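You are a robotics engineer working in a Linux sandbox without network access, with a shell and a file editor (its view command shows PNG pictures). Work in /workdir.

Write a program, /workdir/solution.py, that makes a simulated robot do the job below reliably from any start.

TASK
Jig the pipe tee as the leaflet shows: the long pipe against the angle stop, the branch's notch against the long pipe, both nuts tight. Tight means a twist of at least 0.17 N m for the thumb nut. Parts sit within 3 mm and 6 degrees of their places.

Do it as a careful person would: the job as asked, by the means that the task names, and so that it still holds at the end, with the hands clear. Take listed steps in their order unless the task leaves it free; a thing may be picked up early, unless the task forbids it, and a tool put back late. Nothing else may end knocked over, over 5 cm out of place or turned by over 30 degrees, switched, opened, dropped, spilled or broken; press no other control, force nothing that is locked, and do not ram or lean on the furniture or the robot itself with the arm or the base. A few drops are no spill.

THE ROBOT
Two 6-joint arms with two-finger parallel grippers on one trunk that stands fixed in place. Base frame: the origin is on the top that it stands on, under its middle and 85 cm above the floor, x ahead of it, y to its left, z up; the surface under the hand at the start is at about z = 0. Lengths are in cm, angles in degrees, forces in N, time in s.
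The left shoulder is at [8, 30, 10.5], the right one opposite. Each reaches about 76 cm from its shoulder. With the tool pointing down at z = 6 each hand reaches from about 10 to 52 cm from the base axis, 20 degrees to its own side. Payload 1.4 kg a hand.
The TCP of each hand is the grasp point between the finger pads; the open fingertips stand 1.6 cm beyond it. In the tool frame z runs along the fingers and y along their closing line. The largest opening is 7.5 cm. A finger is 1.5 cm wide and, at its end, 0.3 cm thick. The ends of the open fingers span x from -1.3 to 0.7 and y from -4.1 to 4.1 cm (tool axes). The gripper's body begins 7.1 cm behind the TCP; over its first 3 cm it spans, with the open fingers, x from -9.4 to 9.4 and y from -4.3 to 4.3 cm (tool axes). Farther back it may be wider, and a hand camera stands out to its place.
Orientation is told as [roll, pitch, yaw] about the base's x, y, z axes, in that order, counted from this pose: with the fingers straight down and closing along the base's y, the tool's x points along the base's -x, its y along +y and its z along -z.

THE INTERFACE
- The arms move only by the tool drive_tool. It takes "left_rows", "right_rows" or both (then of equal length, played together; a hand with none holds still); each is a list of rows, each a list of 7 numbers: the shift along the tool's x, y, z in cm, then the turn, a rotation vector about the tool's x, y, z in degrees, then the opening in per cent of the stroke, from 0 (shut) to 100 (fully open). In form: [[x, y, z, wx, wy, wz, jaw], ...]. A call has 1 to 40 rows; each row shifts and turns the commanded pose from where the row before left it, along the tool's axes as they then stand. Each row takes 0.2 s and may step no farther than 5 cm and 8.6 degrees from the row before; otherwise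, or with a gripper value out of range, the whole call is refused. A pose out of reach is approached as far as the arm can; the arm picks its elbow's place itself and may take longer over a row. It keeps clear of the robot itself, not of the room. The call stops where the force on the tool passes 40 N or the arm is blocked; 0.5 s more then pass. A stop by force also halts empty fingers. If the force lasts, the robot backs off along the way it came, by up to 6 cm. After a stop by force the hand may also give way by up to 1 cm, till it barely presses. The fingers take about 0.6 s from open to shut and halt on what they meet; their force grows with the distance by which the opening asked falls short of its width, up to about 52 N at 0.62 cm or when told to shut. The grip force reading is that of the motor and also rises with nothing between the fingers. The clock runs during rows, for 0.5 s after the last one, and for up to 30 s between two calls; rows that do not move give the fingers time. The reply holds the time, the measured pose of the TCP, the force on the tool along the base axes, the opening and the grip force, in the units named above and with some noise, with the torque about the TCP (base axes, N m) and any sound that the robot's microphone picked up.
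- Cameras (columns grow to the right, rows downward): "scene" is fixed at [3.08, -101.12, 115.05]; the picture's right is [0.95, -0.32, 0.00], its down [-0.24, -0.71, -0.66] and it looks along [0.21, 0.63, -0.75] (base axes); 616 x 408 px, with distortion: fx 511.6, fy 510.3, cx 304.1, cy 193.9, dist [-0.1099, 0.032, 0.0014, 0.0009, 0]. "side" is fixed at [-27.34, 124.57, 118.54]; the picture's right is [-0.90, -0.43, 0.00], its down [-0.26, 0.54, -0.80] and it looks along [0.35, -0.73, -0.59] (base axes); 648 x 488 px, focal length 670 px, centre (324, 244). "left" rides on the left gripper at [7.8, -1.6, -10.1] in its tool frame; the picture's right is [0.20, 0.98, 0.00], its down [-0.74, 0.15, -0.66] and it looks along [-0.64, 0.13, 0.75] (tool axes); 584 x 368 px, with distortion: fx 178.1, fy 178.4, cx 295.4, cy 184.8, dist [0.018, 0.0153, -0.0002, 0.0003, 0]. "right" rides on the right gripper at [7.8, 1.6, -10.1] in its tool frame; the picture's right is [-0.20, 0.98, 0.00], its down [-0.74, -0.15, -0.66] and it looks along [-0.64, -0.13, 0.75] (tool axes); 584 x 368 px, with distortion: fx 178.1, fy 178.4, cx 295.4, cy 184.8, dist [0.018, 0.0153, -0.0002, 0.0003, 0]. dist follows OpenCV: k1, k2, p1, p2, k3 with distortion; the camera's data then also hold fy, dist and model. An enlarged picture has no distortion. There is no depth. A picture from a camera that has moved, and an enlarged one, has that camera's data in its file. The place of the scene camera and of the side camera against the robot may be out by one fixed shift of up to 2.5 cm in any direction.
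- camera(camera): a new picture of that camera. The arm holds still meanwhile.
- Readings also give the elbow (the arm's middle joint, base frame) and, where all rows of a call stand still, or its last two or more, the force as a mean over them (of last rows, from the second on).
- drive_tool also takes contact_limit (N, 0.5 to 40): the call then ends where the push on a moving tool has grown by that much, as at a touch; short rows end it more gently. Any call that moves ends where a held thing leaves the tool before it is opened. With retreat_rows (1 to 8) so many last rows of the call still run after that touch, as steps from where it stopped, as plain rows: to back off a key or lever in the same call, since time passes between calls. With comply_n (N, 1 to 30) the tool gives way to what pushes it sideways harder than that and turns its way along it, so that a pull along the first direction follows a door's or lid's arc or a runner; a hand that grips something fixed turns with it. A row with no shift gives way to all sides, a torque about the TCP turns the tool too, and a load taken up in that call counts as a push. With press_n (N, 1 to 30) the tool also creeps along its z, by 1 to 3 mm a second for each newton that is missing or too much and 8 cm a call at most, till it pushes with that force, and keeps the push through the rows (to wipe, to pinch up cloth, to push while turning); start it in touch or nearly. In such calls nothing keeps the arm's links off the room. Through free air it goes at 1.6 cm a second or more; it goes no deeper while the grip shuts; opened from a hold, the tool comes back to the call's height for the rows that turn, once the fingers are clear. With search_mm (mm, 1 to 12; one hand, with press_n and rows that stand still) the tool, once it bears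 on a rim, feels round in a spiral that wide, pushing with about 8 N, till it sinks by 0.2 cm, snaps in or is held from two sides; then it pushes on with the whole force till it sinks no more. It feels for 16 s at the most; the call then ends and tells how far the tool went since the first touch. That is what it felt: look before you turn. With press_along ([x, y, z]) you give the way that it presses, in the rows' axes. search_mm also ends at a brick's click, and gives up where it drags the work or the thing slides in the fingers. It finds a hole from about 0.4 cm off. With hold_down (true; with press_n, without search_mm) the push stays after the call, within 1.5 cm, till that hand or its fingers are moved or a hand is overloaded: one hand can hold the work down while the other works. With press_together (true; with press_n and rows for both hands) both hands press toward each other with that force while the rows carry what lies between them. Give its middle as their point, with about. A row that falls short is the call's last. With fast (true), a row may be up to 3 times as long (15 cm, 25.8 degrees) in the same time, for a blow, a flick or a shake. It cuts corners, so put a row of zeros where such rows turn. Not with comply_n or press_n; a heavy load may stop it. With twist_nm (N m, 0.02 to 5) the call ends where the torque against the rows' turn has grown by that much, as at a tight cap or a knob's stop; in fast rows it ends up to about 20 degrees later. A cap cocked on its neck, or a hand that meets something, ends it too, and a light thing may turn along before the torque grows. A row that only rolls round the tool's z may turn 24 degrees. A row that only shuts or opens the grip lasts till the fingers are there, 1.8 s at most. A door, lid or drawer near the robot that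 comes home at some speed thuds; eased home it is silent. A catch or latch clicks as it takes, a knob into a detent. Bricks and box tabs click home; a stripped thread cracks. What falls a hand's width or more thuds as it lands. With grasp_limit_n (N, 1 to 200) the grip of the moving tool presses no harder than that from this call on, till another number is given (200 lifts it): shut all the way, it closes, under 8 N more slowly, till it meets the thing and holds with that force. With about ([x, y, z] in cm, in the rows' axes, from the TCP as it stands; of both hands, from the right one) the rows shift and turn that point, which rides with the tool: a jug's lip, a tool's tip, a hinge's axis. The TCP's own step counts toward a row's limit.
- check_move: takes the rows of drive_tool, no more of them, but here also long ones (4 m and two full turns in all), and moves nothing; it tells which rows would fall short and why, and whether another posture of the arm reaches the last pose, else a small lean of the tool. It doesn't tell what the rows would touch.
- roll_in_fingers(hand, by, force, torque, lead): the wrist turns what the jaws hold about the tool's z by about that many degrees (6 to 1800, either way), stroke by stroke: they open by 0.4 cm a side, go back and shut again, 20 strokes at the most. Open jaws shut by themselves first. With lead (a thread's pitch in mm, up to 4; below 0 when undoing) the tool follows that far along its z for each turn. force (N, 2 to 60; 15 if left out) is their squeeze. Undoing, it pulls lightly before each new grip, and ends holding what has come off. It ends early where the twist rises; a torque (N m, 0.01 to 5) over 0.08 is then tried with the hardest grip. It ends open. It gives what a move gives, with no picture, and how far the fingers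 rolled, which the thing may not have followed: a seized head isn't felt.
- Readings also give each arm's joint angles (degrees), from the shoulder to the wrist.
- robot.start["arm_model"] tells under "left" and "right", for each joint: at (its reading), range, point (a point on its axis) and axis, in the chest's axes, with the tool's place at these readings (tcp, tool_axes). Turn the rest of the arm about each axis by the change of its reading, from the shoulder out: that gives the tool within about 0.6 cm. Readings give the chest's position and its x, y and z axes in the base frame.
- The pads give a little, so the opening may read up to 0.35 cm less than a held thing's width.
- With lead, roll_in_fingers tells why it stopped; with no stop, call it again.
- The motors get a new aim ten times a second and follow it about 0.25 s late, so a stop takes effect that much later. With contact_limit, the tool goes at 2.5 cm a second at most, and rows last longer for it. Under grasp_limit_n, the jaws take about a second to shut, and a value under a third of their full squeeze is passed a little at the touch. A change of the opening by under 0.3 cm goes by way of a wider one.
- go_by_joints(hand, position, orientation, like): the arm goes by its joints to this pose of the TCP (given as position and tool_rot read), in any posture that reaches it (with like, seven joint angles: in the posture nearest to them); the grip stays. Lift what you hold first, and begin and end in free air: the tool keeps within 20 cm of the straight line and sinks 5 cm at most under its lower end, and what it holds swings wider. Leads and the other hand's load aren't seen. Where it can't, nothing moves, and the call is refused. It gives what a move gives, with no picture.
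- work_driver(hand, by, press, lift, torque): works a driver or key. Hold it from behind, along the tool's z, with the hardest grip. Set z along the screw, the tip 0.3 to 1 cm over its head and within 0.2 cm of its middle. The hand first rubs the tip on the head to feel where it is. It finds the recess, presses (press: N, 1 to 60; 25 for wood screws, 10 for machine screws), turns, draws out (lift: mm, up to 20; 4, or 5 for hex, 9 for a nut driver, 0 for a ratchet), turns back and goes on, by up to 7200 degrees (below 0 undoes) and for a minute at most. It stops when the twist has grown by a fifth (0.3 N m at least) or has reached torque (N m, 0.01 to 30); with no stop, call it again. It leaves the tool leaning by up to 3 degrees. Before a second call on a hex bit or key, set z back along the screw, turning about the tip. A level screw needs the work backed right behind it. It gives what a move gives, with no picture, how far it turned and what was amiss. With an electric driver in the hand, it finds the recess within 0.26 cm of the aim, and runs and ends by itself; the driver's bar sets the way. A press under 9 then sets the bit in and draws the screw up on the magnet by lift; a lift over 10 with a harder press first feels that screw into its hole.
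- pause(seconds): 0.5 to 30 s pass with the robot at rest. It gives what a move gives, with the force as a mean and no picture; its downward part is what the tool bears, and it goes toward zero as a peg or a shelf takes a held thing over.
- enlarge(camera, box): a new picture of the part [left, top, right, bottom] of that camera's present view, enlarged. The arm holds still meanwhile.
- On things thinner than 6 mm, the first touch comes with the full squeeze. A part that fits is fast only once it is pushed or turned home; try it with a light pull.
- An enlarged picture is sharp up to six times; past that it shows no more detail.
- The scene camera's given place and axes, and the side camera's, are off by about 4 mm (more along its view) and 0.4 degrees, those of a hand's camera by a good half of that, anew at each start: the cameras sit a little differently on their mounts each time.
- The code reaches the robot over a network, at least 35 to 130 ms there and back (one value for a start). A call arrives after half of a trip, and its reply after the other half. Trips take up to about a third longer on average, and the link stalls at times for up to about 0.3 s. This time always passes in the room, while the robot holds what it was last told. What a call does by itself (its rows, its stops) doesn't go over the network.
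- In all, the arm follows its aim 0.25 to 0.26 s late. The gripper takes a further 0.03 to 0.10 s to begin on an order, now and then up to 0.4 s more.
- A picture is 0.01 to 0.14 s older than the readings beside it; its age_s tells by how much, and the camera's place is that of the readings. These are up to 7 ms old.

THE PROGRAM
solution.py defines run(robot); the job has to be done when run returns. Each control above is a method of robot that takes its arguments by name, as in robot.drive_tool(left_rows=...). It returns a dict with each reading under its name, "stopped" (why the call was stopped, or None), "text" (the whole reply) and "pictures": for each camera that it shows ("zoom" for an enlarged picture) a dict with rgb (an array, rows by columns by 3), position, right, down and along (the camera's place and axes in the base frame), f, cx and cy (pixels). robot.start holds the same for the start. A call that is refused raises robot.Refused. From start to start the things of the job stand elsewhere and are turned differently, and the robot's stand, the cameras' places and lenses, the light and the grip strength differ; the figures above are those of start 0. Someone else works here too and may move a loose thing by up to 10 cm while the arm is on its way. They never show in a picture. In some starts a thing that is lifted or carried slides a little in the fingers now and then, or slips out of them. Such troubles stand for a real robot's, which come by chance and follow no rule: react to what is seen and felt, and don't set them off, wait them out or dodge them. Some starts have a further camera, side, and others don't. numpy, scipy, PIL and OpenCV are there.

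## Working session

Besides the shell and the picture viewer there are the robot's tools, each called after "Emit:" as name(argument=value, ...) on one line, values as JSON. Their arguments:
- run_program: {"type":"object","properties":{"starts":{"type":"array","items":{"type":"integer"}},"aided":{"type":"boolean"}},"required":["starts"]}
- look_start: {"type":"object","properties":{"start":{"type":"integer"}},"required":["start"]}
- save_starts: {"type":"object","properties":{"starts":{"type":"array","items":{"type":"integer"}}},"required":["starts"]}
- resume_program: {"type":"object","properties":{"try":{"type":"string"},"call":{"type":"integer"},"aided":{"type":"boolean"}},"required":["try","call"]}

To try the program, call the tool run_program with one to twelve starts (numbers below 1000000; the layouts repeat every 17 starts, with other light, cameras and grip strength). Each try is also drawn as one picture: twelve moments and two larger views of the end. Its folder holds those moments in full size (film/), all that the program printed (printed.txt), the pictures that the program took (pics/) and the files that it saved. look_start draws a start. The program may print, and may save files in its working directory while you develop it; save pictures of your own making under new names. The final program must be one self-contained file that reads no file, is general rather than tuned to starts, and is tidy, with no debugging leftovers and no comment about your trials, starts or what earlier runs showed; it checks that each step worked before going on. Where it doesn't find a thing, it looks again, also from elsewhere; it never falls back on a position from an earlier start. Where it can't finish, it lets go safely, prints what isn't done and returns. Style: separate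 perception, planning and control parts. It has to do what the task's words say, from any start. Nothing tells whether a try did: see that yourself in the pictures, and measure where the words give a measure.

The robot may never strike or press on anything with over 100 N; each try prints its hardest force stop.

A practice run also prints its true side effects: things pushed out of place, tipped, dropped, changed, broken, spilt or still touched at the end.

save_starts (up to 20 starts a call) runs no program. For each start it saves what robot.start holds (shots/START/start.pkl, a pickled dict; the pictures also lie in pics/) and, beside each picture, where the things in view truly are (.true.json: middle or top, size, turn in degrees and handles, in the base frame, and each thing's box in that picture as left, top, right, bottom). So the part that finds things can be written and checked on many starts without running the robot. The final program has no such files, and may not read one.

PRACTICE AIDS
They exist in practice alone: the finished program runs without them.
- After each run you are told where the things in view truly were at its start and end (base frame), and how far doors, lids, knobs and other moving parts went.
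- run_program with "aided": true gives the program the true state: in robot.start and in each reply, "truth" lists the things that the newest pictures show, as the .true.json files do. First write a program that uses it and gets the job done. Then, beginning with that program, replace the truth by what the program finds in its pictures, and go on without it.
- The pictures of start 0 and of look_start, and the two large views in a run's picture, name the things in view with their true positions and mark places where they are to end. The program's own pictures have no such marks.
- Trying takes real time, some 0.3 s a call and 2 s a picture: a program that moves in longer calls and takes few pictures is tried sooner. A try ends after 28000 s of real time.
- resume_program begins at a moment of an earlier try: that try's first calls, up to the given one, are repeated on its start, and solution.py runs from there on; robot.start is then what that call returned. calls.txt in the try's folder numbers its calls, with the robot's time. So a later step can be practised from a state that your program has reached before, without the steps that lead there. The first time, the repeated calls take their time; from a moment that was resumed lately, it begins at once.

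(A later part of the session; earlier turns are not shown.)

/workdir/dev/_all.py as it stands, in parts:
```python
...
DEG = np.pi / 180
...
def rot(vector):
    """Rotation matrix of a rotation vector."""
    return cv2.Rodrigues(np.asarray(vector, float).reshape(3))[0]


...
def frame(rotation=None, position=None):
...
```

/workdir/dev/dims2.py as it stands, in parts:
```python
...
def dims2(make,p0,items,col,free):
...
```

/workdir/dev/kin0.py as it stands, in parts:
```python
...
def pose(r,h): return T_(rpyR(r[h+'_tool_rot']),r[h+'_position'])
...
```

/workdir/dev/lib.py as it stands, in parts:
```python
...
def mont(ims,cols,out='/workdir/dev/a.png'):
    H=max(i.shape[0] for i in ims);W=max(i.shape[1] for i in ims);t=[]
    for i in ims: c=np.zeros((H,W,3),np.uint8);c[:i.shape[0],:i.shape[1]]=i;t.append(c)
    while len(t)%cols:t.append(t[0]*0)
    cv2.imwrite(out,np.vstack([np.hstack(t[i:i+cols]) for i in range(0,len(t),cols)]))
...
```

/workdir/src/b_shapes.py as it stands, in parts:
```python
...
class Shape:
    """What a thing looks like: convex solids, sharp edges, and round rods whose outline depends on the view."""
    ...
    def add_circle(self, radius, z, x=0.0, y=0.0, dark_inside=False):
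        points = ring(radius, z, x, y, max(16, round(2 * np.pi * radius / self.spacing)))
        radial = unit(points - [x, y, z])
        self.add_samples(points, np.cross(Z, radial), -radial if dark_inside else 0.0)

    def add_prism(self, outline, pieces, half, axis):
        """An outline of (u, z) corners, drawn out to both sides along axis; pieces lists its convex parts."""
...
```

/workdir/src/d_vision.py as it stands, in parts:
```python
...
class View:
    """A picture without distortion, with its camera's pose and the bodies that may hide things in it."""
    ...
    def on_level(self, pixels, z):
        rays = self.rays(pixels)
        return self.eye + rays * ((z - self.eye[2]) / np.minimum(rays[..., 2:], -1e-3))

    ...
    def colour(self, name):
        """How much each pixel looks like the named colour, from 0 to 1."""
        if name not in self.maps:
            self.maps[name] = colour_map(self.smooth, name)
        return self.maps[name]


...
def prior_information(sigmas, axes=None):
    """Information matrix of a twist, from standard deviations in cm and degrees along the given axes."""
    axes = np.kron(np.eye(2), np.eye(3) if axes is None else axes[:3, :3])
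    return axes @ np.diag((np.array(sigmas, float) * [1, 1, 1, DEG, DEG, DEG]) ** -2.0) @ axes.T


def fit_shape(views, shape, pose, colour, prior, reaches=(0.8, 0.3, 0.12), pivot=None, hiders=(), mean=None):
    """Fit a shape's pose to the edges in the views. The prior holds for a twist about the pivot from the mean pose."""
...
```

View /workdir/start0/pics/000_scene.png

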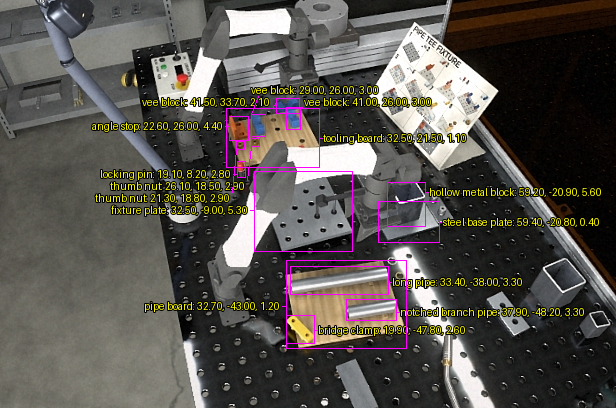

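```bash
cd /workdir; cat solution.py; python - <<'E'
import sys; sys.path[:0]=['dev']
from lib import *
for run in ('007_start2','007_start6','007_start8','006_start14'):
    log=pickle.load(open(f'runs/{run}/log.pkl','rb'))
    print(run,[(i,l[0][0]+l[1].get('camera','')[:2],l[4] if len(l)>4 else '') for i,l in enumerate(log) if l[0] in('camera','enlarge')])
E
```

```text
import sys; sys.path[:0]=['/workdir/dev']
from ex1 import *
import builtins,io,contextlib
def run(robot):
    t0=time.time()
    with contextlib.redirect_stdout(io.StringIO()): e=body(robot)
    e.save();print('real',t0,time.time(),e.last['time_s'])
def body(robot):
    e=Ex(robot);T=robot.start['truth'];T=T['things'] if isinstance(T,dict) else T
    get=lambda n:[np.array(t['centre']) for t in T if t['name']==n]
    y0=np.round((get('long pipe')[0][1]+27-1)/5)*5+1 if not get('fixture plate') else get('fixture plate')[0][1]
    for h in HANDS:
        k=e.K[h];e.joint(h,e.tp(h,k.base+[16,0,16],5,0))
    e.call('camera','scene',camera='scene');e.zoom('scene',[30,y0,2],22,'wide');e.zoom('scene',[30,y0+30,2],16,'wide');e.zoom('scene',[28,y0-30,2],16,'wide');e.zoom('scene',get('bridge clamp')[0],4,'clamp');e.zoom('side',get('bridge clamp')[0],4,'clamp')
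    for h,s in(('left',1),('right',-1)):
        for p,t,r,sd in [([29,y0+4*s,15],10,0,0),([28,y0+4*s,14.5],8,60,0),([28,y0+4*s,14.5],8,-60,0),([33,y0+5*s,15],22,-20*s,15),([24,y0+8*s,14],0,0,0),([26,y0+8*s,9],0,0,0),([37,y0+10*s,14],15,-70*s,0),([26,y0-6*s,15],25,70*s,0),([29,y0+4*s,15],10,0,0)]:
            if e.joint(h,e.tp(h,p,t,r,sd)): e.call('enlarge','cal',camera=h,box=[100,0,484,242])
        if h=='left':
            e.joint(h,e.tp(h,[24,y0+28,14],10,0));e.call('camera','survey',camera=h)
            for c in get('vee block'):
                if c[2]<1.6 and e.joint(h,e.tp(h,[c[0]-2,c[1]-1,12],5,0)): e.zoom(h,c,6,'lying')
        else:
            e.joint(h,e.tp(h,[24,y0-30,14],10,0));e.call('camera','survey',camera=h);c=get('bridge clamp')[0]
            for r,d in((0,[-2,0]),(70,[2,-3]),(-70,[2,3])):
                if e.joint(h,e.tp(h,[c[0]+d[0],c[1]+d[1],10],0,r)): e.zoom(h,c,5,'clamp')
        e.joint(h,e.tp(h,e.K[h].base+[16,0,16],5,0))
    return e
007_start2 [(3, 'csc', 'scene'), (4, 'esc', 'wide'), (5, 'esc', 'wide'), (6, 'esc', 'wide'), (7, 'esc', 'clamp'), (8, 'esi', 'clamp'), (10, 'ele', 'cal'), (12, 'ele', 'cal'), (14, 'ele', 'cal'), (16, 'ele', 'cal'), (18, 'ele', 'cal'), (20, 'ele', 'cal'), (22, 'ele', 'cal'), (24, 'ele', 'cal'), (26, 'ele', 'cal'), (28, 'cle', 'survey'), (31, 'eri', 'cal'), (33, 'eri', 'cal'), (35, 'eri', 'cal'), (37, 'eri', 'cal'), (39, 'eri', 'cal'), (41, 'eri', 'cal'), (43, 'eri', 'cal'), (45, 'eri', 'cal'), (47, 'eri', 'cal'), (49, 'cri', 'survey'), (51, 'eri', 'clamp'), (53, 'eri', 'clamp'), (55, 'eri', 'clamp')]
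007_start6 [(3, 'csc', 'scene'), (4, 'esc', 'wide'), (5, 'esc', 'wide'), (6, 'esc', 'wide'), (7, 'esc', 'clamp'), (8, 'esi', 'clamp'), (10, 'ele', 'cal'), (12, 'ele', 'cal'), (14, 'ele', 'cal'), (16, 'ele', 'cal'), (18, 'ele', 'cal'), (20, 'ele', 'cal'), (22, 'ele', 'cal'), (24, 'ele', 'cal'), (26, 'ele', 'cal'), (28, 'cle', 'survey'), (30, 'ele', 'lying'), (33, 'eri', 'cal'), (35, 'eri', 'cal'), (37, 'eri', 'cal'), (39, 'eri', 'cal'), (41, 'eri', 'cal'), (43, 'eri', 'cal'), (45, 'eri', 'cal'), (47, 'eri', 'cal'), (49, 'eri', 'cal'), (51, 'cri', 'survey'), (53, 'eri', 'clamp'), (55, 'eri', 'clamp'), (57, 'eri', 'clamp')]
007_start8 [(3, 'csc', 'scene'), (4, 'esc', 'wide'), (5, 'esc', 'wide'), (6, 'esc', 'wide'), (7, 'esc', 'clamp'), (8, 'esi', 'clamp'), (10, 'ele', 'cal'), (12, 'ele', 'cal'), (14, 'ele', 'cal'), (16, 'ele', 'cal'), (18, 'ele', 'cal'), (20, 'ele', 'cal'), (22, 'ele', 'cal'), (24, 'ele', 'cal'), (26, 'cle', 'survey'), (28, 'ele', 'lying'), (31, 'eri', 'cal'), (33, 'eri', 'cal'), (35, 'eri', 'cal'), (37, 'eri', 'cal'), (39, 'eri', 'cal'), (41, 'eri', 'cal'), (43, 'eri', 'cal'), (45, 'eri', 'cal'), (47, 'eri', 'cal'), (49, 'cri', 'survey'), (51, 'eri', 'clamp'), (53, 'eri', 'clamp'), (55, 'eri', 'clamp')]
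006_start14 [(4, 'eri', 'open'), (6, 'eri', 'open'), (7, 'eri', 'open'), (8, 'ele', 'own'), (10, 'eri', 'half'), (11, 'ele', 'own'), (13, 'eri', 'shut'), (14, 'ele', 'own'), (16, 'eri', 'shut'), (21, 'cle', 'veepre'), (23, 'cle', 'veeat'), (25, 'cle', 'veeheld'), (27, 'ele', 'veeup'), (30, 'eri', 'vee'), (32, 'eri', 'vee'), (34, 'eri', 'veeunder'), (47, 'cle', 'pinpre'), (49, 'cle', 'pinat'), (51, 'cle', 'pinheld'), (53, 'ele', 'pinup'), (56, 'eri', 'pin'), (58, 'eri', 'pinunder'), (71, 'cle', 'nutpre'), (73, 'cle', 'nutat'), (75, 'cle', 'nutheld'), (77, 'ele', 'nutup'), (80, 'eri', 'nut'), (82, 'eri', 'nutunder')]
```

```bash
cd /workdir; python - <<'E'
import sys; sys.path[:0]=['dev']
from lib import *
ims=[]
for run,ids in (('007_start2',(51,53,55)),('007_start6',(53,55,57)),('007_start8',(51,53,55))):
    log=pickle.load(open(f'runs/{run}/log.pkl','rb'))
    for i in ids:
        c=list(log[i][2]['pictures'].values())[0];ims.append(c['rgb'][...,::-1])
mont(ims,3)
ims=[]
for run,ids in (('007_start2',(28,49,4)),('007_start6',(28,51,5)),('007_start8',(26,49,6))):
    log=pickle.load(open(f'runs/{run}/log.pkl','rb'))
    for i in ids:
        c=list(log[i][2]['pictures'].values())[0];ims.append(c['rgb'][...,::-1])
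mont(ims,3,'dev/b.png')
E
```

```text
(no output)
```

View /workdir/dev/a.png

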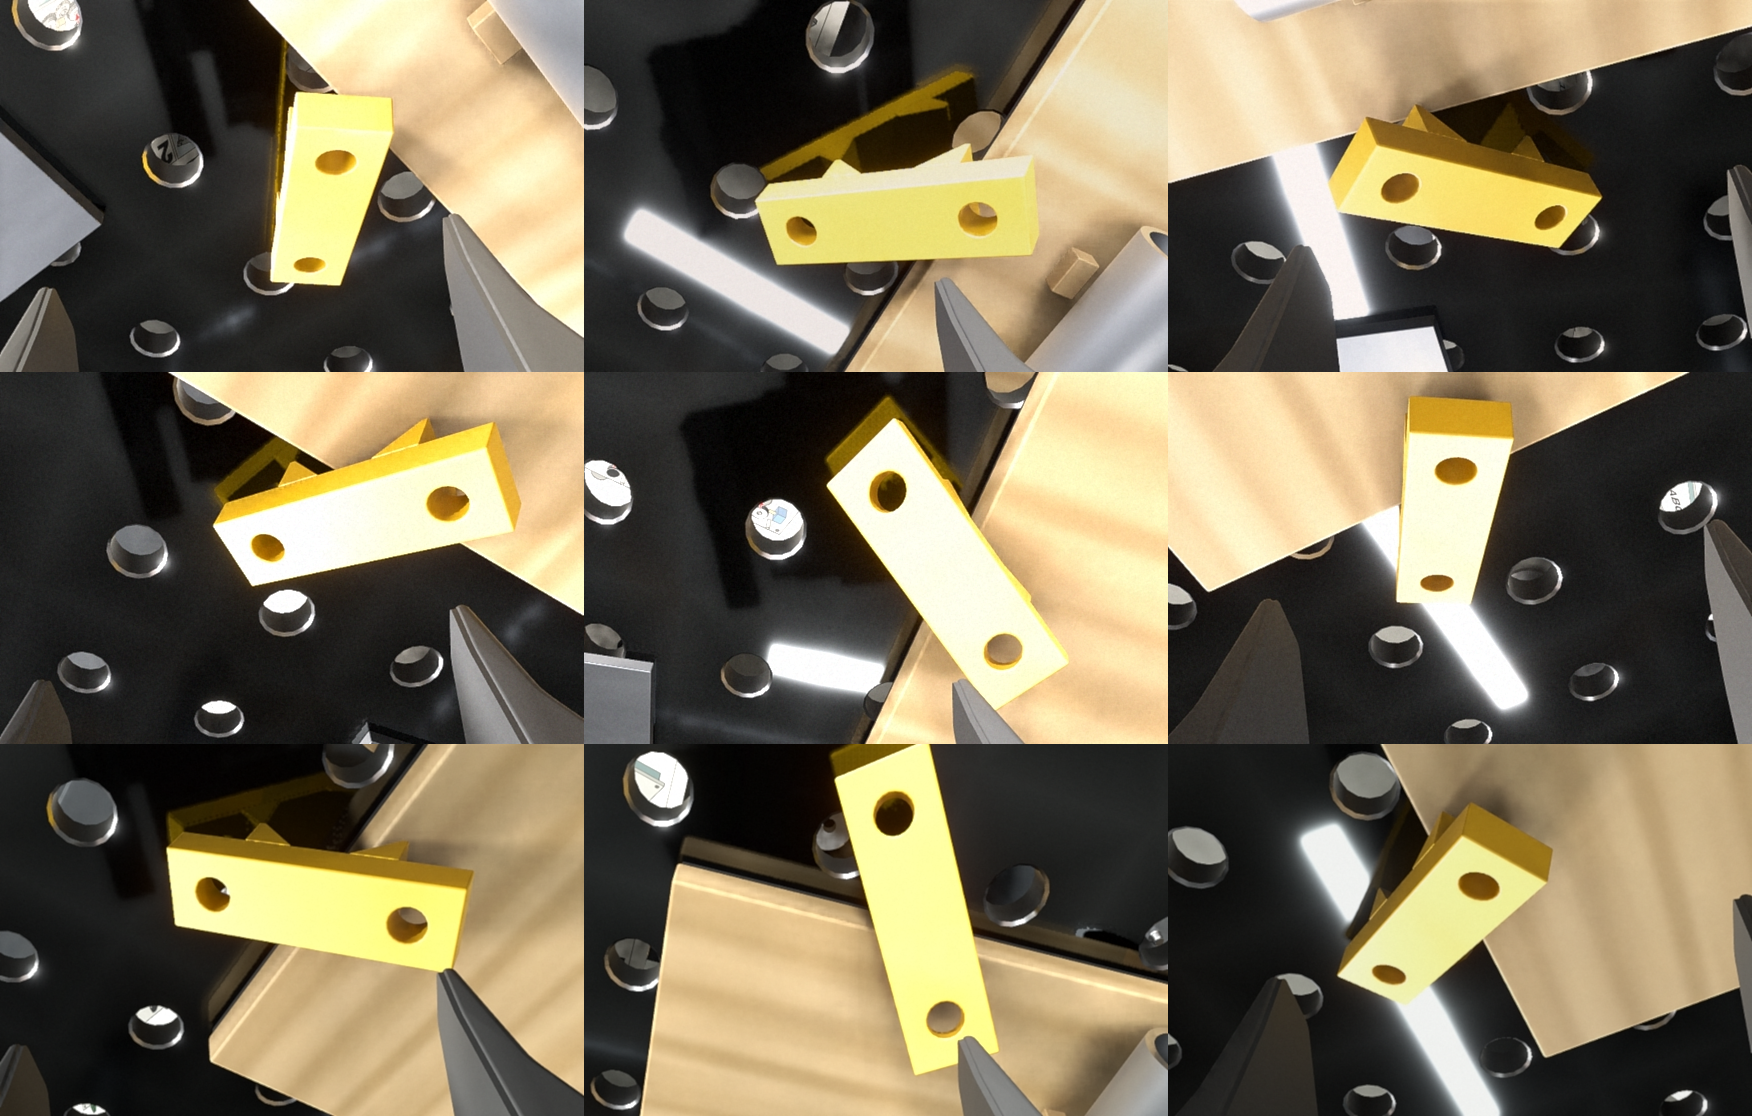

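View /workdir/dev/b.png

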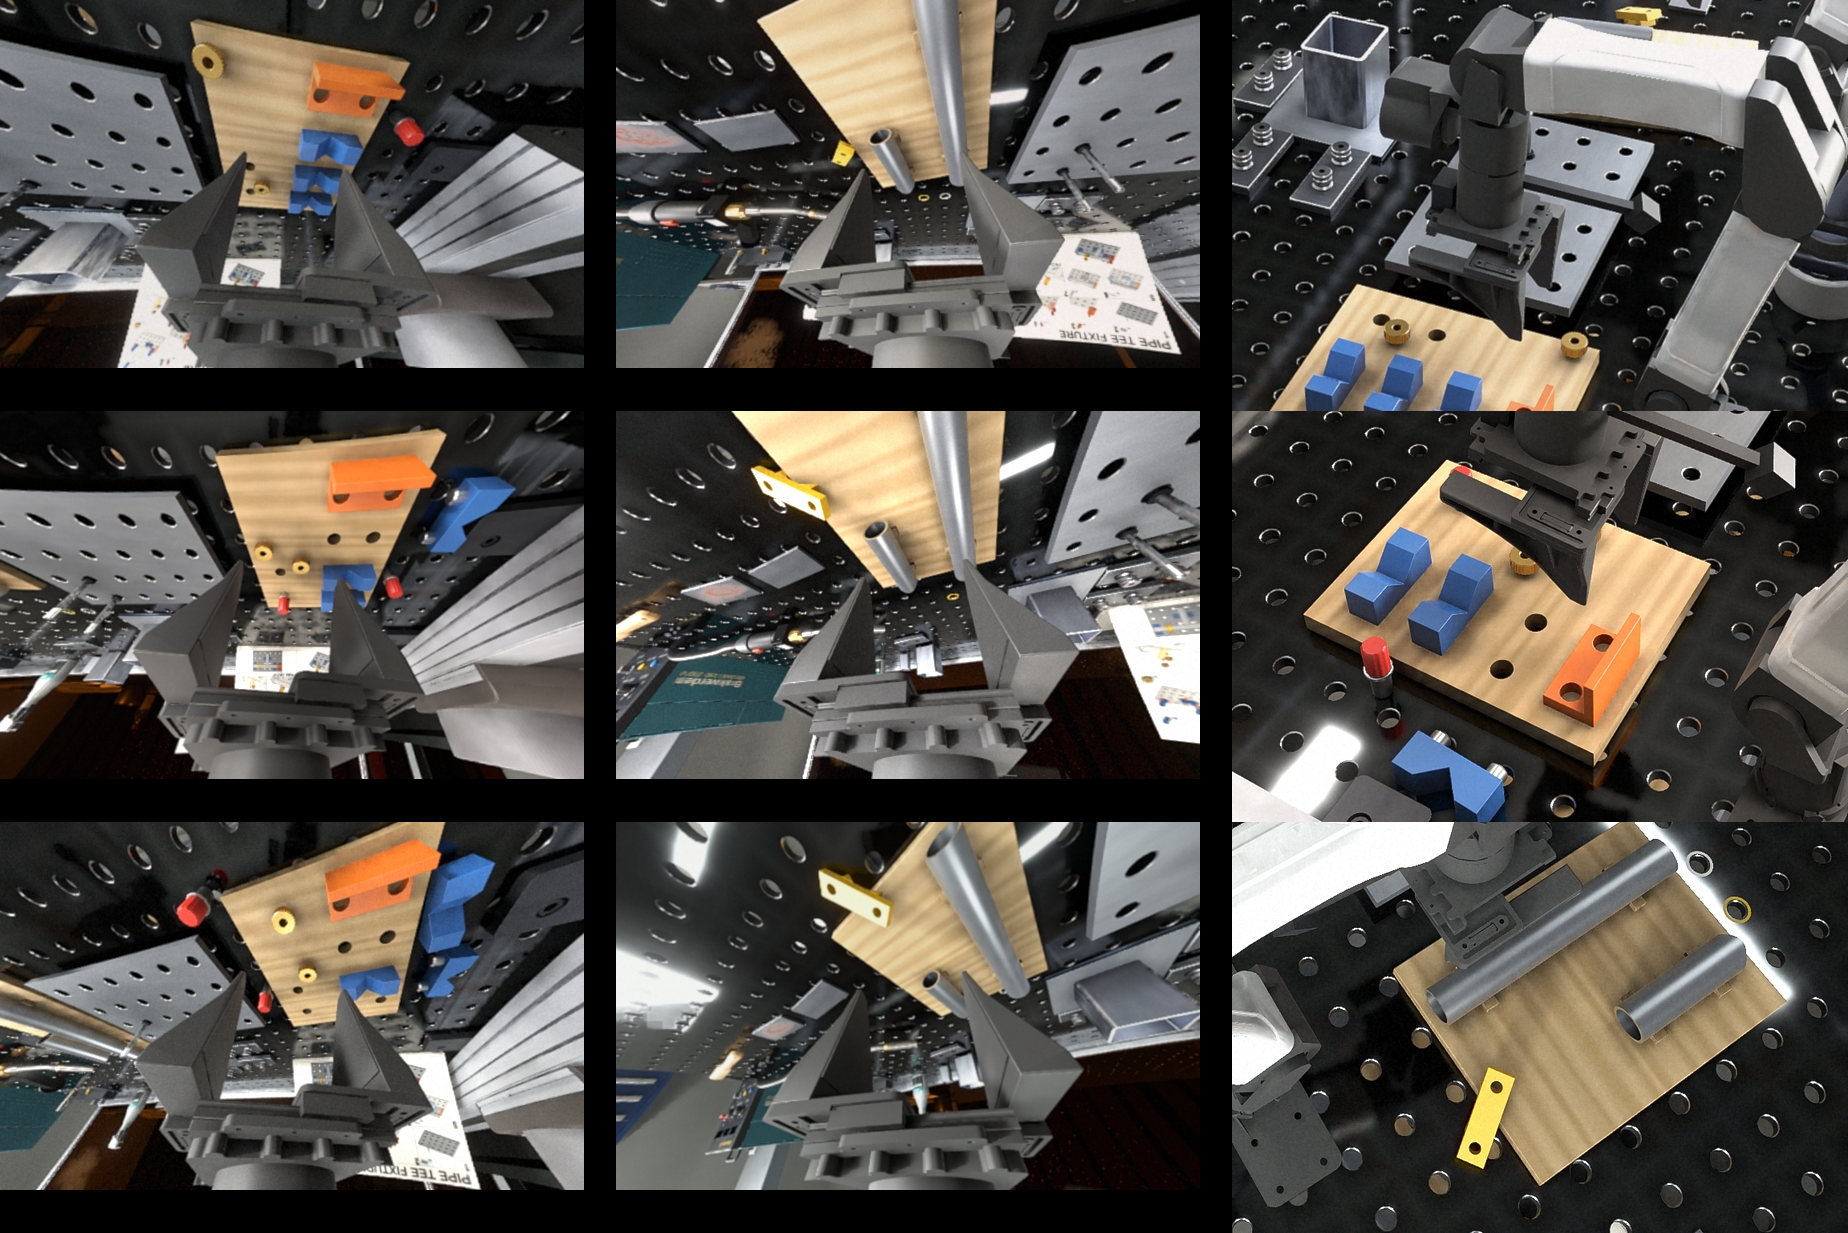

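```bash
cd /workdir; cat dev/dims2.py; python - <<'E'
import json
for s in (2,6,8,14,13):
    for o in json.load(open(f'shots/{s}/pics/000_scene.true.json'))['things']:
        if o['name'] in('bridge clamp','notched branch pipe','long pipe','thumb nut','locking pin','pipe board') : print(s,o)
E
```

```text
from dims import *
from scipy.optimize import minimize
def dims2(make,p0,items,col,free):
    vs=[View(loadpic(f)) for f,_ in items];fits=[search(v,make(**p0),P,col,n=25) for v,(_,P) in zip(vs,items)];p=dict(p0)
    # joint Gauss-Newton over poses and dimensions
    for it in range(14):
        reach=.3 if it<4 else .12
        s=make(**p);fits=[fit_shape([v],s,f.pose,col,prior_information((1,1,1,3,3,3)),(reach,)) for v,f in zip(vs,fits)]
        Hs=np.eye(len(free))*25;g=np.zeros(len(free))
        for v,f in zip(vs,fits):
            eye=apply(inverse(f.pose),v.eye);pts,tan,_=s.samples(eye);k=v.in_sight(apply(f.pose,pts))
            for so in s.solids:k[k]=~so.blocks(eye,pts[k])
            k&=np.linalg.norm(np.cross(tan,unit(pts-eye)),axis=1)>.15
            J,off,lik,sc,_=edge_evidence(v,s,f.pose,col,reach,f.pose[:3,3]);D=[]
            for n in free:
                p2=make(**{**p,n:p[n]+1e-4}).samples(eye)[0]
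                D.append(np.sum((((p2-pts)[k]/1e-4)@f.pose[:3,:3].T)*J[:,:3],1) if len(p2)==len(pts) else np.zeros(k.sum()))
            D=np.array(D).T;sig=np.maximum(reach*.3*sc,1)[:,None];sh=lik*np.exp(-.5*(off/sig)**2);sh/=sh.sum(1,keepdims=True)+.15;w=sh.sum(1);aim=(sh*off).sum(1)/np.maximum(w,1e-9)
            Jw=J*np.sqrt(w)[:,None];Dw=D*np.sqrt(w)[:,None];Q=np.linalg.qr(Jw)[0];Dw=Dw-Q@(Q.T@Dw);Hs+=Dw.T@Dw;g+=Dw.T@(aim*np.sqrt(w))
        for n,d in zip(free,np.linalg.solve(Hs,g)): p[n]+=float(d)
    print(make.__name__,{k:round(v,3) for k,v in p.items()},[round(float(f.support),2) for f in fits])
    return [draw(v,[(make(**p),f.pose)],1.1) for v,f in zip(vs,fits)]
def pin(r=.92,rt=.85,k=2.93,c=.31,R=1.1,rs=.78,H=5.6):
    s=Shape(.12);s.add_rod(r,k,H-.05);s.add_circle(rt,H);s.add_circle(r,k);s.add_rod(R,k-c,k,painted=False);s.add_circle(R,k);s.add_circle(R,k-c);s.add_rod(rs,.2,k-c,painted=False);s.add_circle(rs,.2);return s
if __name__=='__main__':
  ims=[]
  ims+=dims2(vee,dict(w=1.85,d=1.85,H=3.),[(A%3,at([35,41,2.1],90)),(A%14,at([35,41,2.1],90)),(A%6,at([29,41,2.1],90)),(B%30,at([29,41,8.1],90))],'blue','wdH')[1::2]
  ims+=dims2(stop,dict(a=1.6,b=1.8,t=.8,f=1.02,r=.85),[(A%6,at([23.1,41,2.1],-90)),(A%10,at([23.1,41,2.1],-90)),(A%22,at([23.1,41,2.1],-90)),(B%30,at([23.1,41,2.1],-90))],'orange','abtfr')[::3]
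  ims+=dims2(pin,dict(r=.92,rt=.85,k=2.93,c=.31,rs=.78),[(A%18,at([34.6,24.2,0])),(B%61,at([34.6,24.2,5.9])),(B%64,at([24,8,9.5])),(B%89,at([34.5,24.1,0]))],'red',['r','rt','k','c','rs'])[:1]
  ims+=dims2(nut,dict(R=1.23,r=.45,k=.45,c=.7),[(A%17,at([27.3,28.9,2.1])),(B%93,at([24,8,12.6])),(B%89,at([27.3,28.9,8]))],'brass','rkc')[1:2]
  mont(ims,3)
2 {'name': 'locking pin', 'centre': [35.3, 40.7, 2.8], 'size': [2.2, 2.2, 5.6], 'yaw': 10.0, 'tilt': 0, 'foot_top_z': [0.0, 5.6], 'box': [270, 268, 277, 285]}
2 {'name': 'locking pin', 'centre': [24.0, 42.8, 2.8], 'size': [2.2, 2.2, 5.6], 'yaw': 177.0, 'tilt': 0, 'foot_top_z': [0.0, 5.6], 'box': [303, 283, 310, 301]}
2 {'name': 'long pipe', 'centre': [27.2, -25.0, 3.3], 'size': [3.4, 3.4, 24.5], 'yaw': -80.0, 'tilt': 90, 'foot_top_z': [1.5, 5.0], 'box': [347, 158, 398, 173]}
2 {'name': 'notched branch pipe', 'centre': [34.6, -33.4, 3.3], 'size': [3.4, 3.4, 11.8], 'yaw': -80.0, 'tilt': 90, 'foot_top_z': [1.5, 5.0], 'box': [339, 144, 369, 155]}
2 {'name': 'bridge clamp', 'centre': [32.3, -41.5, 1.8], 'size': [7.4, 2.2, 2.1], 'yaw': -39.0, 'tilt': 25, 'foot_top_z': [-0.7, 4.3], 'box': [357, 141, 371, 147]}
2 {'name': 'thumb nut', 'centre': [36.9, 25.7, 2.9], 'size': [2.5, 2.5, 1.6], 'yaw': 166.0, 'tilt': 0, 'foot_top_z': [2.1, 3.7], 'box': [285, 238, 293, 246]}
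2 {'name': 'thumb nut', 'centre': [20.2, 21.1, 2.9], 'size': [2.5, 2.5, 1.6], 'yaw': -73.0, 'tilt': 0, 'foot_top_z': [2.1, 3.7], 'box': [340, 242, 348, 250]}
2 {'name': 'pipe board', 'centre': [28.1, -30.0, 1.2], 'size': [20.0, 26.0, 2.3], 'yaw': -80.0, 'tilt': 0, 'foot_top_z': [0.0, 2.3], 'box': [338, 144, 401, 182]}
6 {'name': 'locking pin', 'centre': [41.0, 20.5, 3.2], 'size': [2.2, 2.2, 5.6], 'yaw': -90.0, 'tilt': 0, 'foot_top_z': [0.4, 6.0], 'box': [250, 209, 260, 226]}
6 {'name': 'locking pin', 'centre': [36.8, 38.2, 2.8], 'size': [2.2, 2.2, 5.6], 'yaw': 179.0, 'tilt': 0, 'foot_top_z': [0.0, 5.6], 'box': [218, 271, 231, 294]}
6 {'name': 'long pipe', 'centre': [26.2, -30.3, 3.3], 'size': [3.4, 3.4, 24.5], 'yaw': -94.0, 'tilt': 90, 'foot_top_z': [1.5, 5.0], 'box': [352, 114, 431, 148]}
6 {'name': 'notched branch pipe', 'centre': [31.5, -40.1, 3.3], 'size': [3.4, 3.4, 11.8], 'yaw': -94.0, 'tilt': 90, 'foot_top_z': [1.5, 5.0], 'box': [368, 102, 405, 122]}
6 {'name': 'bridge clamp', 'centre': [19.4, -45.2, 1.8], 'size': [7.4, 2.2, 2.1], 'yaw': -124.0, 'tilt': 25, 'foot_top_z': [-0.7, 4.3], 'box': [416, 112, 436, 122]}
6 {'name': 'thumb nut', 'centre': [32.6, 24.0, 2.9], 'size': [2.5, 2.5, 1.6], 'yaw': 69.0, 'tilt': 0, 'foot_top_z': [2.1, 3.7], 'box': [272, 237, 284, 249]}
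6 {'name': 'thumb nut', 'centre': [29.8, 19.0, 2.9], 'size': [2.5, 2.5, 1.6], 'yaw': 23.0, 'tilt': 0, 'foot_top_z': [2.1, 3.7], 'box': [295, 227, 307, 239]}
6 {'name': 'pipe board', 'centre': [25.9, -35.3, 1.2], 'size': [20.0, 26.0, 2.3], 'yaw': -94.0, 'tilt': 0, 'foot_top_z': [0.0, 2.3], 'box': [353, 106, 442, 161]}
8 {'name': 'locking pin', 'centre': [34.3, 10.2, 2.8], 'size': [2.2, 2.2, 5.6], 'yaw': 8.0, 'tilt': 0, 'foot_top_z': [0.0, 5.6], 'box': [299, 158, 306, 171]}
8 {'name': 'locking pin', 'centre': [19.3, 9.3, 2.8], 'size': [2.2, 2.2, 5.6], 'yaw': -154.0, 'tilt': 0, 'foot_top_z': [0.0, 5.6], 'box': [262, 178, 269, 191]}
8 {'name': 'long pipe', 'centre': [34.0, -33.7, 3.3], 'size': [3.4, 3.4, 24.5], 'yaw': -88.0, 'tilt': 90, 'foot_top_z': [1.5, 5.0], 'box': [341, 246, 414, 296]}
8 {'name': 'notched branch pipe', 'centre': [40.2, -43.0, 3.3], 'size': [3.4, 3.4, 11.8], 'yaw': -88.0, 'tilt': 90, 'foot_top_z': [1.5, 5.0], 'box': [394, 269, 432, 301]}
8 {'name': 'bridge clamp', 'centre': [20.7, -42.8, 1.8], 'size': [7.4, 2.2, 2.1], 'yaw': 36.0, 'tilt': 25, 'foot_top_z': [-0.7, 4.3], 'box': [349, 307, 366, 336]}
8 {'name': 'thumb nut', 'centre': [31.0, 18.1, 2.9], 'size': [2.5, 2.5, 1.6], 'yaw': -158.0, 'tilt': 0, 'foot_top_z': [2.1, 3.7], 'box': [279, 149, 287, 156]}
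8 {'name': 'thumb nut', 'centre': [23.1, 17.4, 2.9], 'size': [2.5, 2.5, 1.6], 'yaw': -139.0, 'tilt': 0, 'foot_top_z': [2.1, 3.7], 'box': [261, 159, 268, 166]}
8 {'name': 'pipe board', 'centre': [34.2, -38.8, 1.2], 'size': [20.0, 26.0, 2.3], 'yaw': -88.0, 'tilt': 0, 'foot_top_z': [0.0, 2.3], 'box': [331, 236, 444, 340]}
14 {'name': 'locking pin', 'centre': [34.6, 24.2, 2.8], 'size': [2.2, 2.2, 5.6], 'yaw': -68.0, 'tilt': 0, 'foot_top_z': [0.0, 5.6], 'box': [329, 250, 337, 266]}
14 {'name': 'locking pin', 'centre': [18.4, 30.6, 2.8], 'size': [2.2, 2.2, 5.6], 'yaw': -57.0, 'tilt': 0, 'foot_top_z': [0.0, 5.6], 'box': [383, 294, 394, 309]}
14 {'name': 'long pipe', 'centre': [29.2, -19.0, 3.3], 'size': [3.4, 3.4, 24.5], 'yaw': -90.0, 'tilt': 90, 'foot_top_z': [1.5, 5.0], 'box': [355, 135, 434, 166]}
14 {'name': 'notched branch pipe', 'centre': [35.1, -28.5, 3.3], 'size': [3.4, 3.4, 11.8], 'yaw': -90.0, 'tilt': 90, 'foot_top_z': [1.5, 5.0], 'box': [366, 118, 402, 136]}
14 {'name': 'bridge clamp', 'centre': [30.9, -35.2, 1.0], 'size': [7.4, 2.2, 2.1], 'yaw': 180.0, 'tilt': 0, 'foot_top_z': [0.0, 2.1], 'box': [388, 116, 411, 126]}
14 {'name': 'thumb nut', 'centre': [27.3, 28.9, 2.9], 'size': [2.5, 2.5, 1.6], 'yaw': -41.0, 'tilt': 0, 'foot_top_z': [2.1, 3.7], 'box': [350, 277, 360, 289]}
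14 {'name': 'thumb nut', 'centre': [23.0, 30.5, 2.9], 'size': [2.5, 2.5, 1.6], 'yaw': -90.0, 'tilt': 0, 'foot_top_z': [2.1, 3.7], 'box': [364, 289, 376, 301]}
14 {'name': 'pipe board', 'centre': [29.2, -24.1, 1.2], 'size': [20.0, 26.0, 2.3], 'yaw': -90.0, 'tilt': 0, 'foot_top_z': [0.0, 2.3], 'box': [350, 115, 441, 177]}
13 {'name': 'locking pin', 'centre': [32.7, 20.5, 2.8], 'size': [2.2, 2.2, 5.6], 'yaw': 154.0, 'tilt': 0, 'foot_top_z': [0.0, 5.6], 'box': [281, 227, 287, 240]}
13 {'name': 'locking pin', 'centre': [28.3, 18.5, 2.8], 'size': [2.2, 2.2, 5.6], 'yaw': -94.0, 'tilt': 0, 'foot_top_z': [0.0, 5.6], 'box': [294, 229, 301, 244]}
13 {'name': 'long pipe', 'centre': [33.0, -24.0, 3.3], 'size': [3.4, 3.4, 24.5], 'yaw': -89.0, 'tilt': 90, 'foot_top_z': [1.5, 5.0], 'box': [333, 156, 391, 188]}
13 {'name': 'notched branch pipe', 'centre': [39.2, -33.3, 3.3], 'size': [3.4, 3.4, 11.8], 'yaw': -89.0, 'tilt': 90, 'foot_top_z': [1.5, 5.0], 'box': [349, 146, 378, 164]}
13 {'name': 'bridge clamp', 'centre': [23.8, -41.6, 1.0], 'size': [7.4, 2.2, 2.1], 'yaw': -160.0, 'tilt': 0, 'foot_top_z': [0.0, 2.1], 'box': [396, 160, 415, 169]}
13 {'name': 'thumb nut', 'centre': [33.2, 28.9, 2.9], 'size': [2.5, 2.5, 1.6], 'yaw': -127.0, 'tilt': 0, 'foot_top_z': [2.1, 3.7], 'box': [262, 243, 270, 250]}
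13 {'name': 'thumb nut', 'centre': [28.0, 26.9, 2.9], 'size': [2.5, 2.5, 1.6], 'yaw': 115.0, 'tilt': 0, 'foot_top_z': [2.1, 3.7], 'box': [278, 247, 285, 255]}
13 {'name': 'pipe board', 'centre': [33.2, -29.0, 1.2], 'size': [20.0, 26.0, 2.3], 'yaw': -89.0, 'tilt': 0, 'foot_top_z': [0.0, 2.3], 'box': [326, 146, 410, 197]}
```

```bash
cd /workdir; cat dev/dims.py | head -30; cat > dev/dims3.py <<'E'
from lib import *
import dims,dims2
from dims2 import dims2 as D2
def clamp(t=1.0,a=.6,b=1.65,c=2.0,H=2.07,r=.48,w=1.1):
    s=Shape();bar=[(-3.7,0),(3.7,0),(3.7,-t),(-3.7,-t)];s.add_prism(bar,[bar],1.1,Y)
    for d in(-1,1):
        tooth=[(d*a,-t),(d*b,-H),(d*c,-t)];s.add_prism(tooth,[tooth],w,Y);s.add_circle(r,0,d*2.5)
    return s
items=[]
for run,ids,c,yaw in (('007_start2',(51,53,55),(32.3,-41.5,1.8),-39),('007_start6',(53,55,57),(19.4,-45.2,1.8),-124),('007_start8',(51,53,55),(20.7,-42.8,1.8),36)):
    log=pickle.load(open(f'runs/{run}/log.pkl','rb'))
    for i in ids:
        pic=list(log[i][2]['pictures'].values())[0];v=View(pic);best=None
        m=v.colour('yellow')>.5;ys,xs=np.nonzero(m);p=v.on_level([np.median(xs),np.median(ys)],2.6)
        for sg in(-1,1):
          for k in range(8):
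            P=frame(rot(Z*yaw*DEG)@rot(Y*25*DEG*sg),p+np.random.randn(3)*.4*(k>0))
            f=fit_shape([v],clamp(),P,'yellow',prior_information((1,1,1,5,5,5)),(1.2,.8,.5,.3,.12))
            if best is None or f.support>best.support:best=f
        print(run,i,best.support,best.pose[:3,3]);items.append((pic,best.pose))
dims2.loadpic=lambda p:p
dims2.search=lambda v,s,P,col,n:fit_shape([v],s,P,col,prior_information((1,1,1,5,5,5)),(.2,))
mont(D2(clamp,dict(t=1.0,a=.6,b=1.65,c=2.0,H=2.07,r=.48,w=1.1),items,'yellow',['t','a','b','c','H','r','w']),3)
E
cd dev; python dims3.py
```

```text
from lib import *
def vee(w=2.2,d=1.5,H=3.0,L=3.7,B=1.4):
    s=Shape();s.add_prism([(-L,0),(L,0),(L,H),(w,H),(0,H-d),(-w,H),(-L,H)],[[(0,0),(k*L,0),(k*L,H),(k*w,H),(0,H-d)] for k in(-1,1)],B,Y);return s
def stop(a=1.6,b=1.8,t=.8,f=.8,r=.85,H=4.6,L=3.7):
    s=Shape();s.add_prism([(a,0),(a,f),(-b,f),(-b,H),(-b-t,H),(-b-t,0)],[[(a,0),(a,f),(-b-t,f),(-b-t,0)],[(-b,0),(-b,H),(-b-t,H),(-b-t,0)]],L,X)
    for x in(-2.5,2.5): s.add_circle(r,f,x)
    return s
def pin(r=.9,k=2.9,c=.3,R=1.1,rs=.78,H=5.6):
    c=max(c,.05);s=Shape(.12);s.add_rod(r,k,H);s.add_circle(r,H);s.add_circle(r,k);s.add_rod(R,k-c,k,painted=False);s.add_circle(R,k);s.add_circle(R,k-c);s.add_rod(rs,.2,k-c,painted=False);s.add_circle(rs,.2);return s
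def nut(R=1.23,r=.45,k=.45,c=.7,H=1.6):
    s=Shape(.12);s.add_rod(R,k,H);s.add_circle(R-.04,H);s.add_circle(R,k);s.add_circle(r,H);s.add_rod(c,0,k);s.add_circle(c,0);return s
def clamp(r=.5,t=1.2,L=3.7,B=1.1):
    s=Shape();s.add_prism([(-L,0),(L,0),(L,-t),(-L,-t)],[[(-L,0),(L,0),(L,-t),(-L,-t)]],B,Y)
    for x in(-2.5,2.5): s.add_circle(r,0,x)
    return s
def search(view,shape,pose,col,sig=(2,2,2,4,4,4),spread=.8,n=14):
    rng=np.random.default_rng(0);fs=[]
    for i in range(n):
        P=nudge(pose,np.r_[rng.normal(0,spread,3)*(i>0),0,0,0]);fs.append(fit_shape([view],shape,P,col,prior_information(sig),(1.5,.8,.4,.15,.08),mean=pose))
    return max(fs,key=lambda f:f.support*min(f.count,60))
def dims(make,p0,items,col,free):
    vs=[View(loadpic(f)) for f,_ in items];fits=[search(v,make(**p0),P,col) for v,(_,P) in zip(vs,items)];p=dict(p0)
    def sc(p):
        s=make(**p);fs=[fit_shape([v],s,f.pose,col,prior_information((1,1,1,3,3,3)),(.15,.08)) for v,f in zip(vs,fits)];return sum(f.support for f in fs),fs
    for it,st in enumerate((.1,.05,.02)):
        for k in free:
            c=[(sc({**p,k:p[k]+d}),p[k]+d) for d in st*np.arange(-3,4)];(b,fits),p[k]=max(c,key=lambda x:x[0][0])
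    print(make.__name__,{k:round(float(v),2) for k,v in p.items()},[(round(f.support,2),f.pose[:3,3].round(1).tolist()) for f in fits])
    return [draw(v,[(make(**p),f.pose)],1.1) for v,f in zip(vs,fits)]
A='runs/005_start14/pics/%03d_zoom.png';B='runs/006_start14/pics/%03d_zoom.png'Traceback (most recent call last):
  File "/workdir/dev/dims3.py", line 11, in <module>
    log=pickle.load(open(f'runs/{run}/log.pkl','rb'))
                    ~~~~^^^^^^^^^^^^^^^^^^^^^^^^^^^^
FileNotFoundError: [Errno 2] No such file or directory: 'runs/007_start2/log.pkl'
```

View /workdir/dev/a.png

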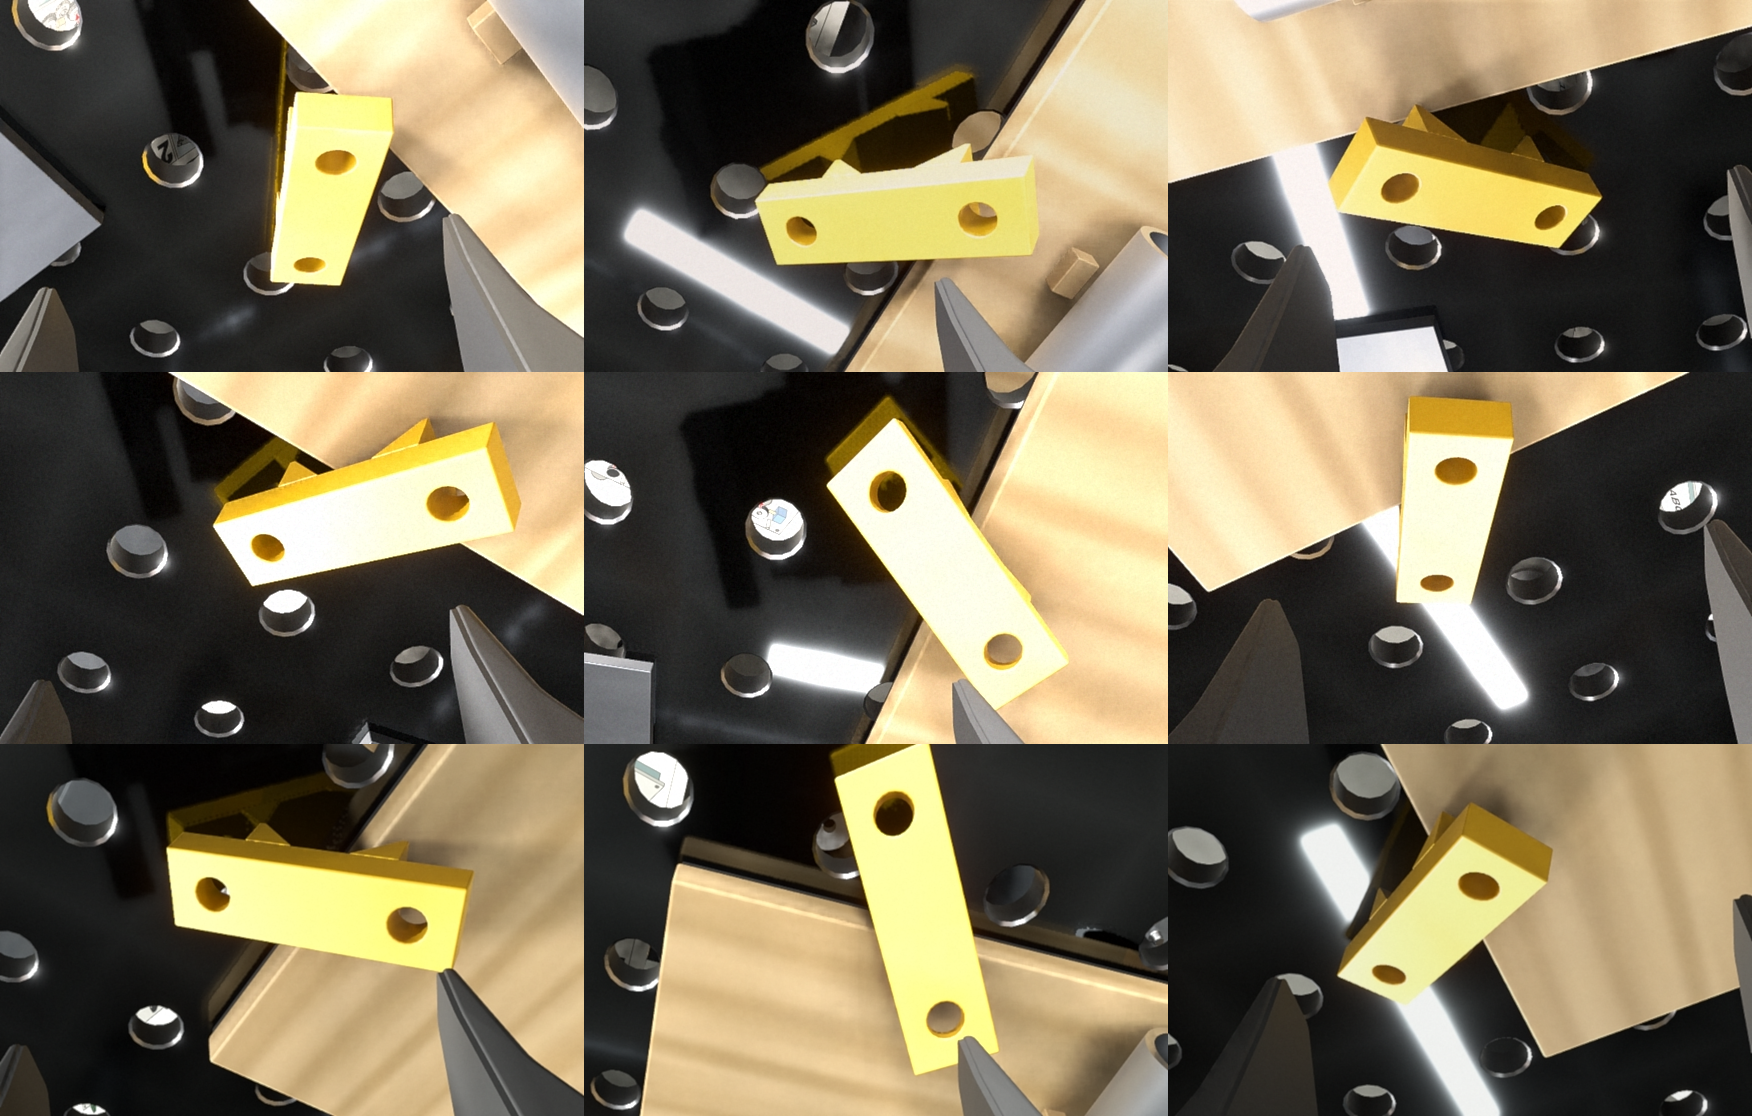

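```bash
cd /workdir; python dev/dims3.py
```

```text
007_start2 51 0.5074944047096795 [ 32.4  -41.06   3.87]
007_start2 53 0.4512355226482612 [ 32.98 -40.92   2.44]
007_start2 55 0.7446165313764176 [ 32.78 -41.71   2.32]
007_start6 53 0.6163538585491087 [ 19.95 -43.49   2.72]
007_start6 55 0.47096140932817515 [ 17.79 -41.89   2.25]
007_start6 57 0.4771826829646786 [ 22.56 -40.12   5.09]
007_start8 51 0.6921711469553006 [ 20.1  -41.7    2.97]
007_start8 53 0.8579432261955878 [ 19.76 -42.29   3.34]
007_start8 55 0.6990836620673391 [ 20.06 -41.78   2.94]
clamp {'t': 0.974, 'a': 0.713, 'b': 1.918, 'c': 1.972, 'H': 2.125, 'r': 0.47, 'w': 1.099} [0.56, 0.47, 0.82, 0.7, 0.47, 0.46, 0.75, 0.86, 0.75]
```

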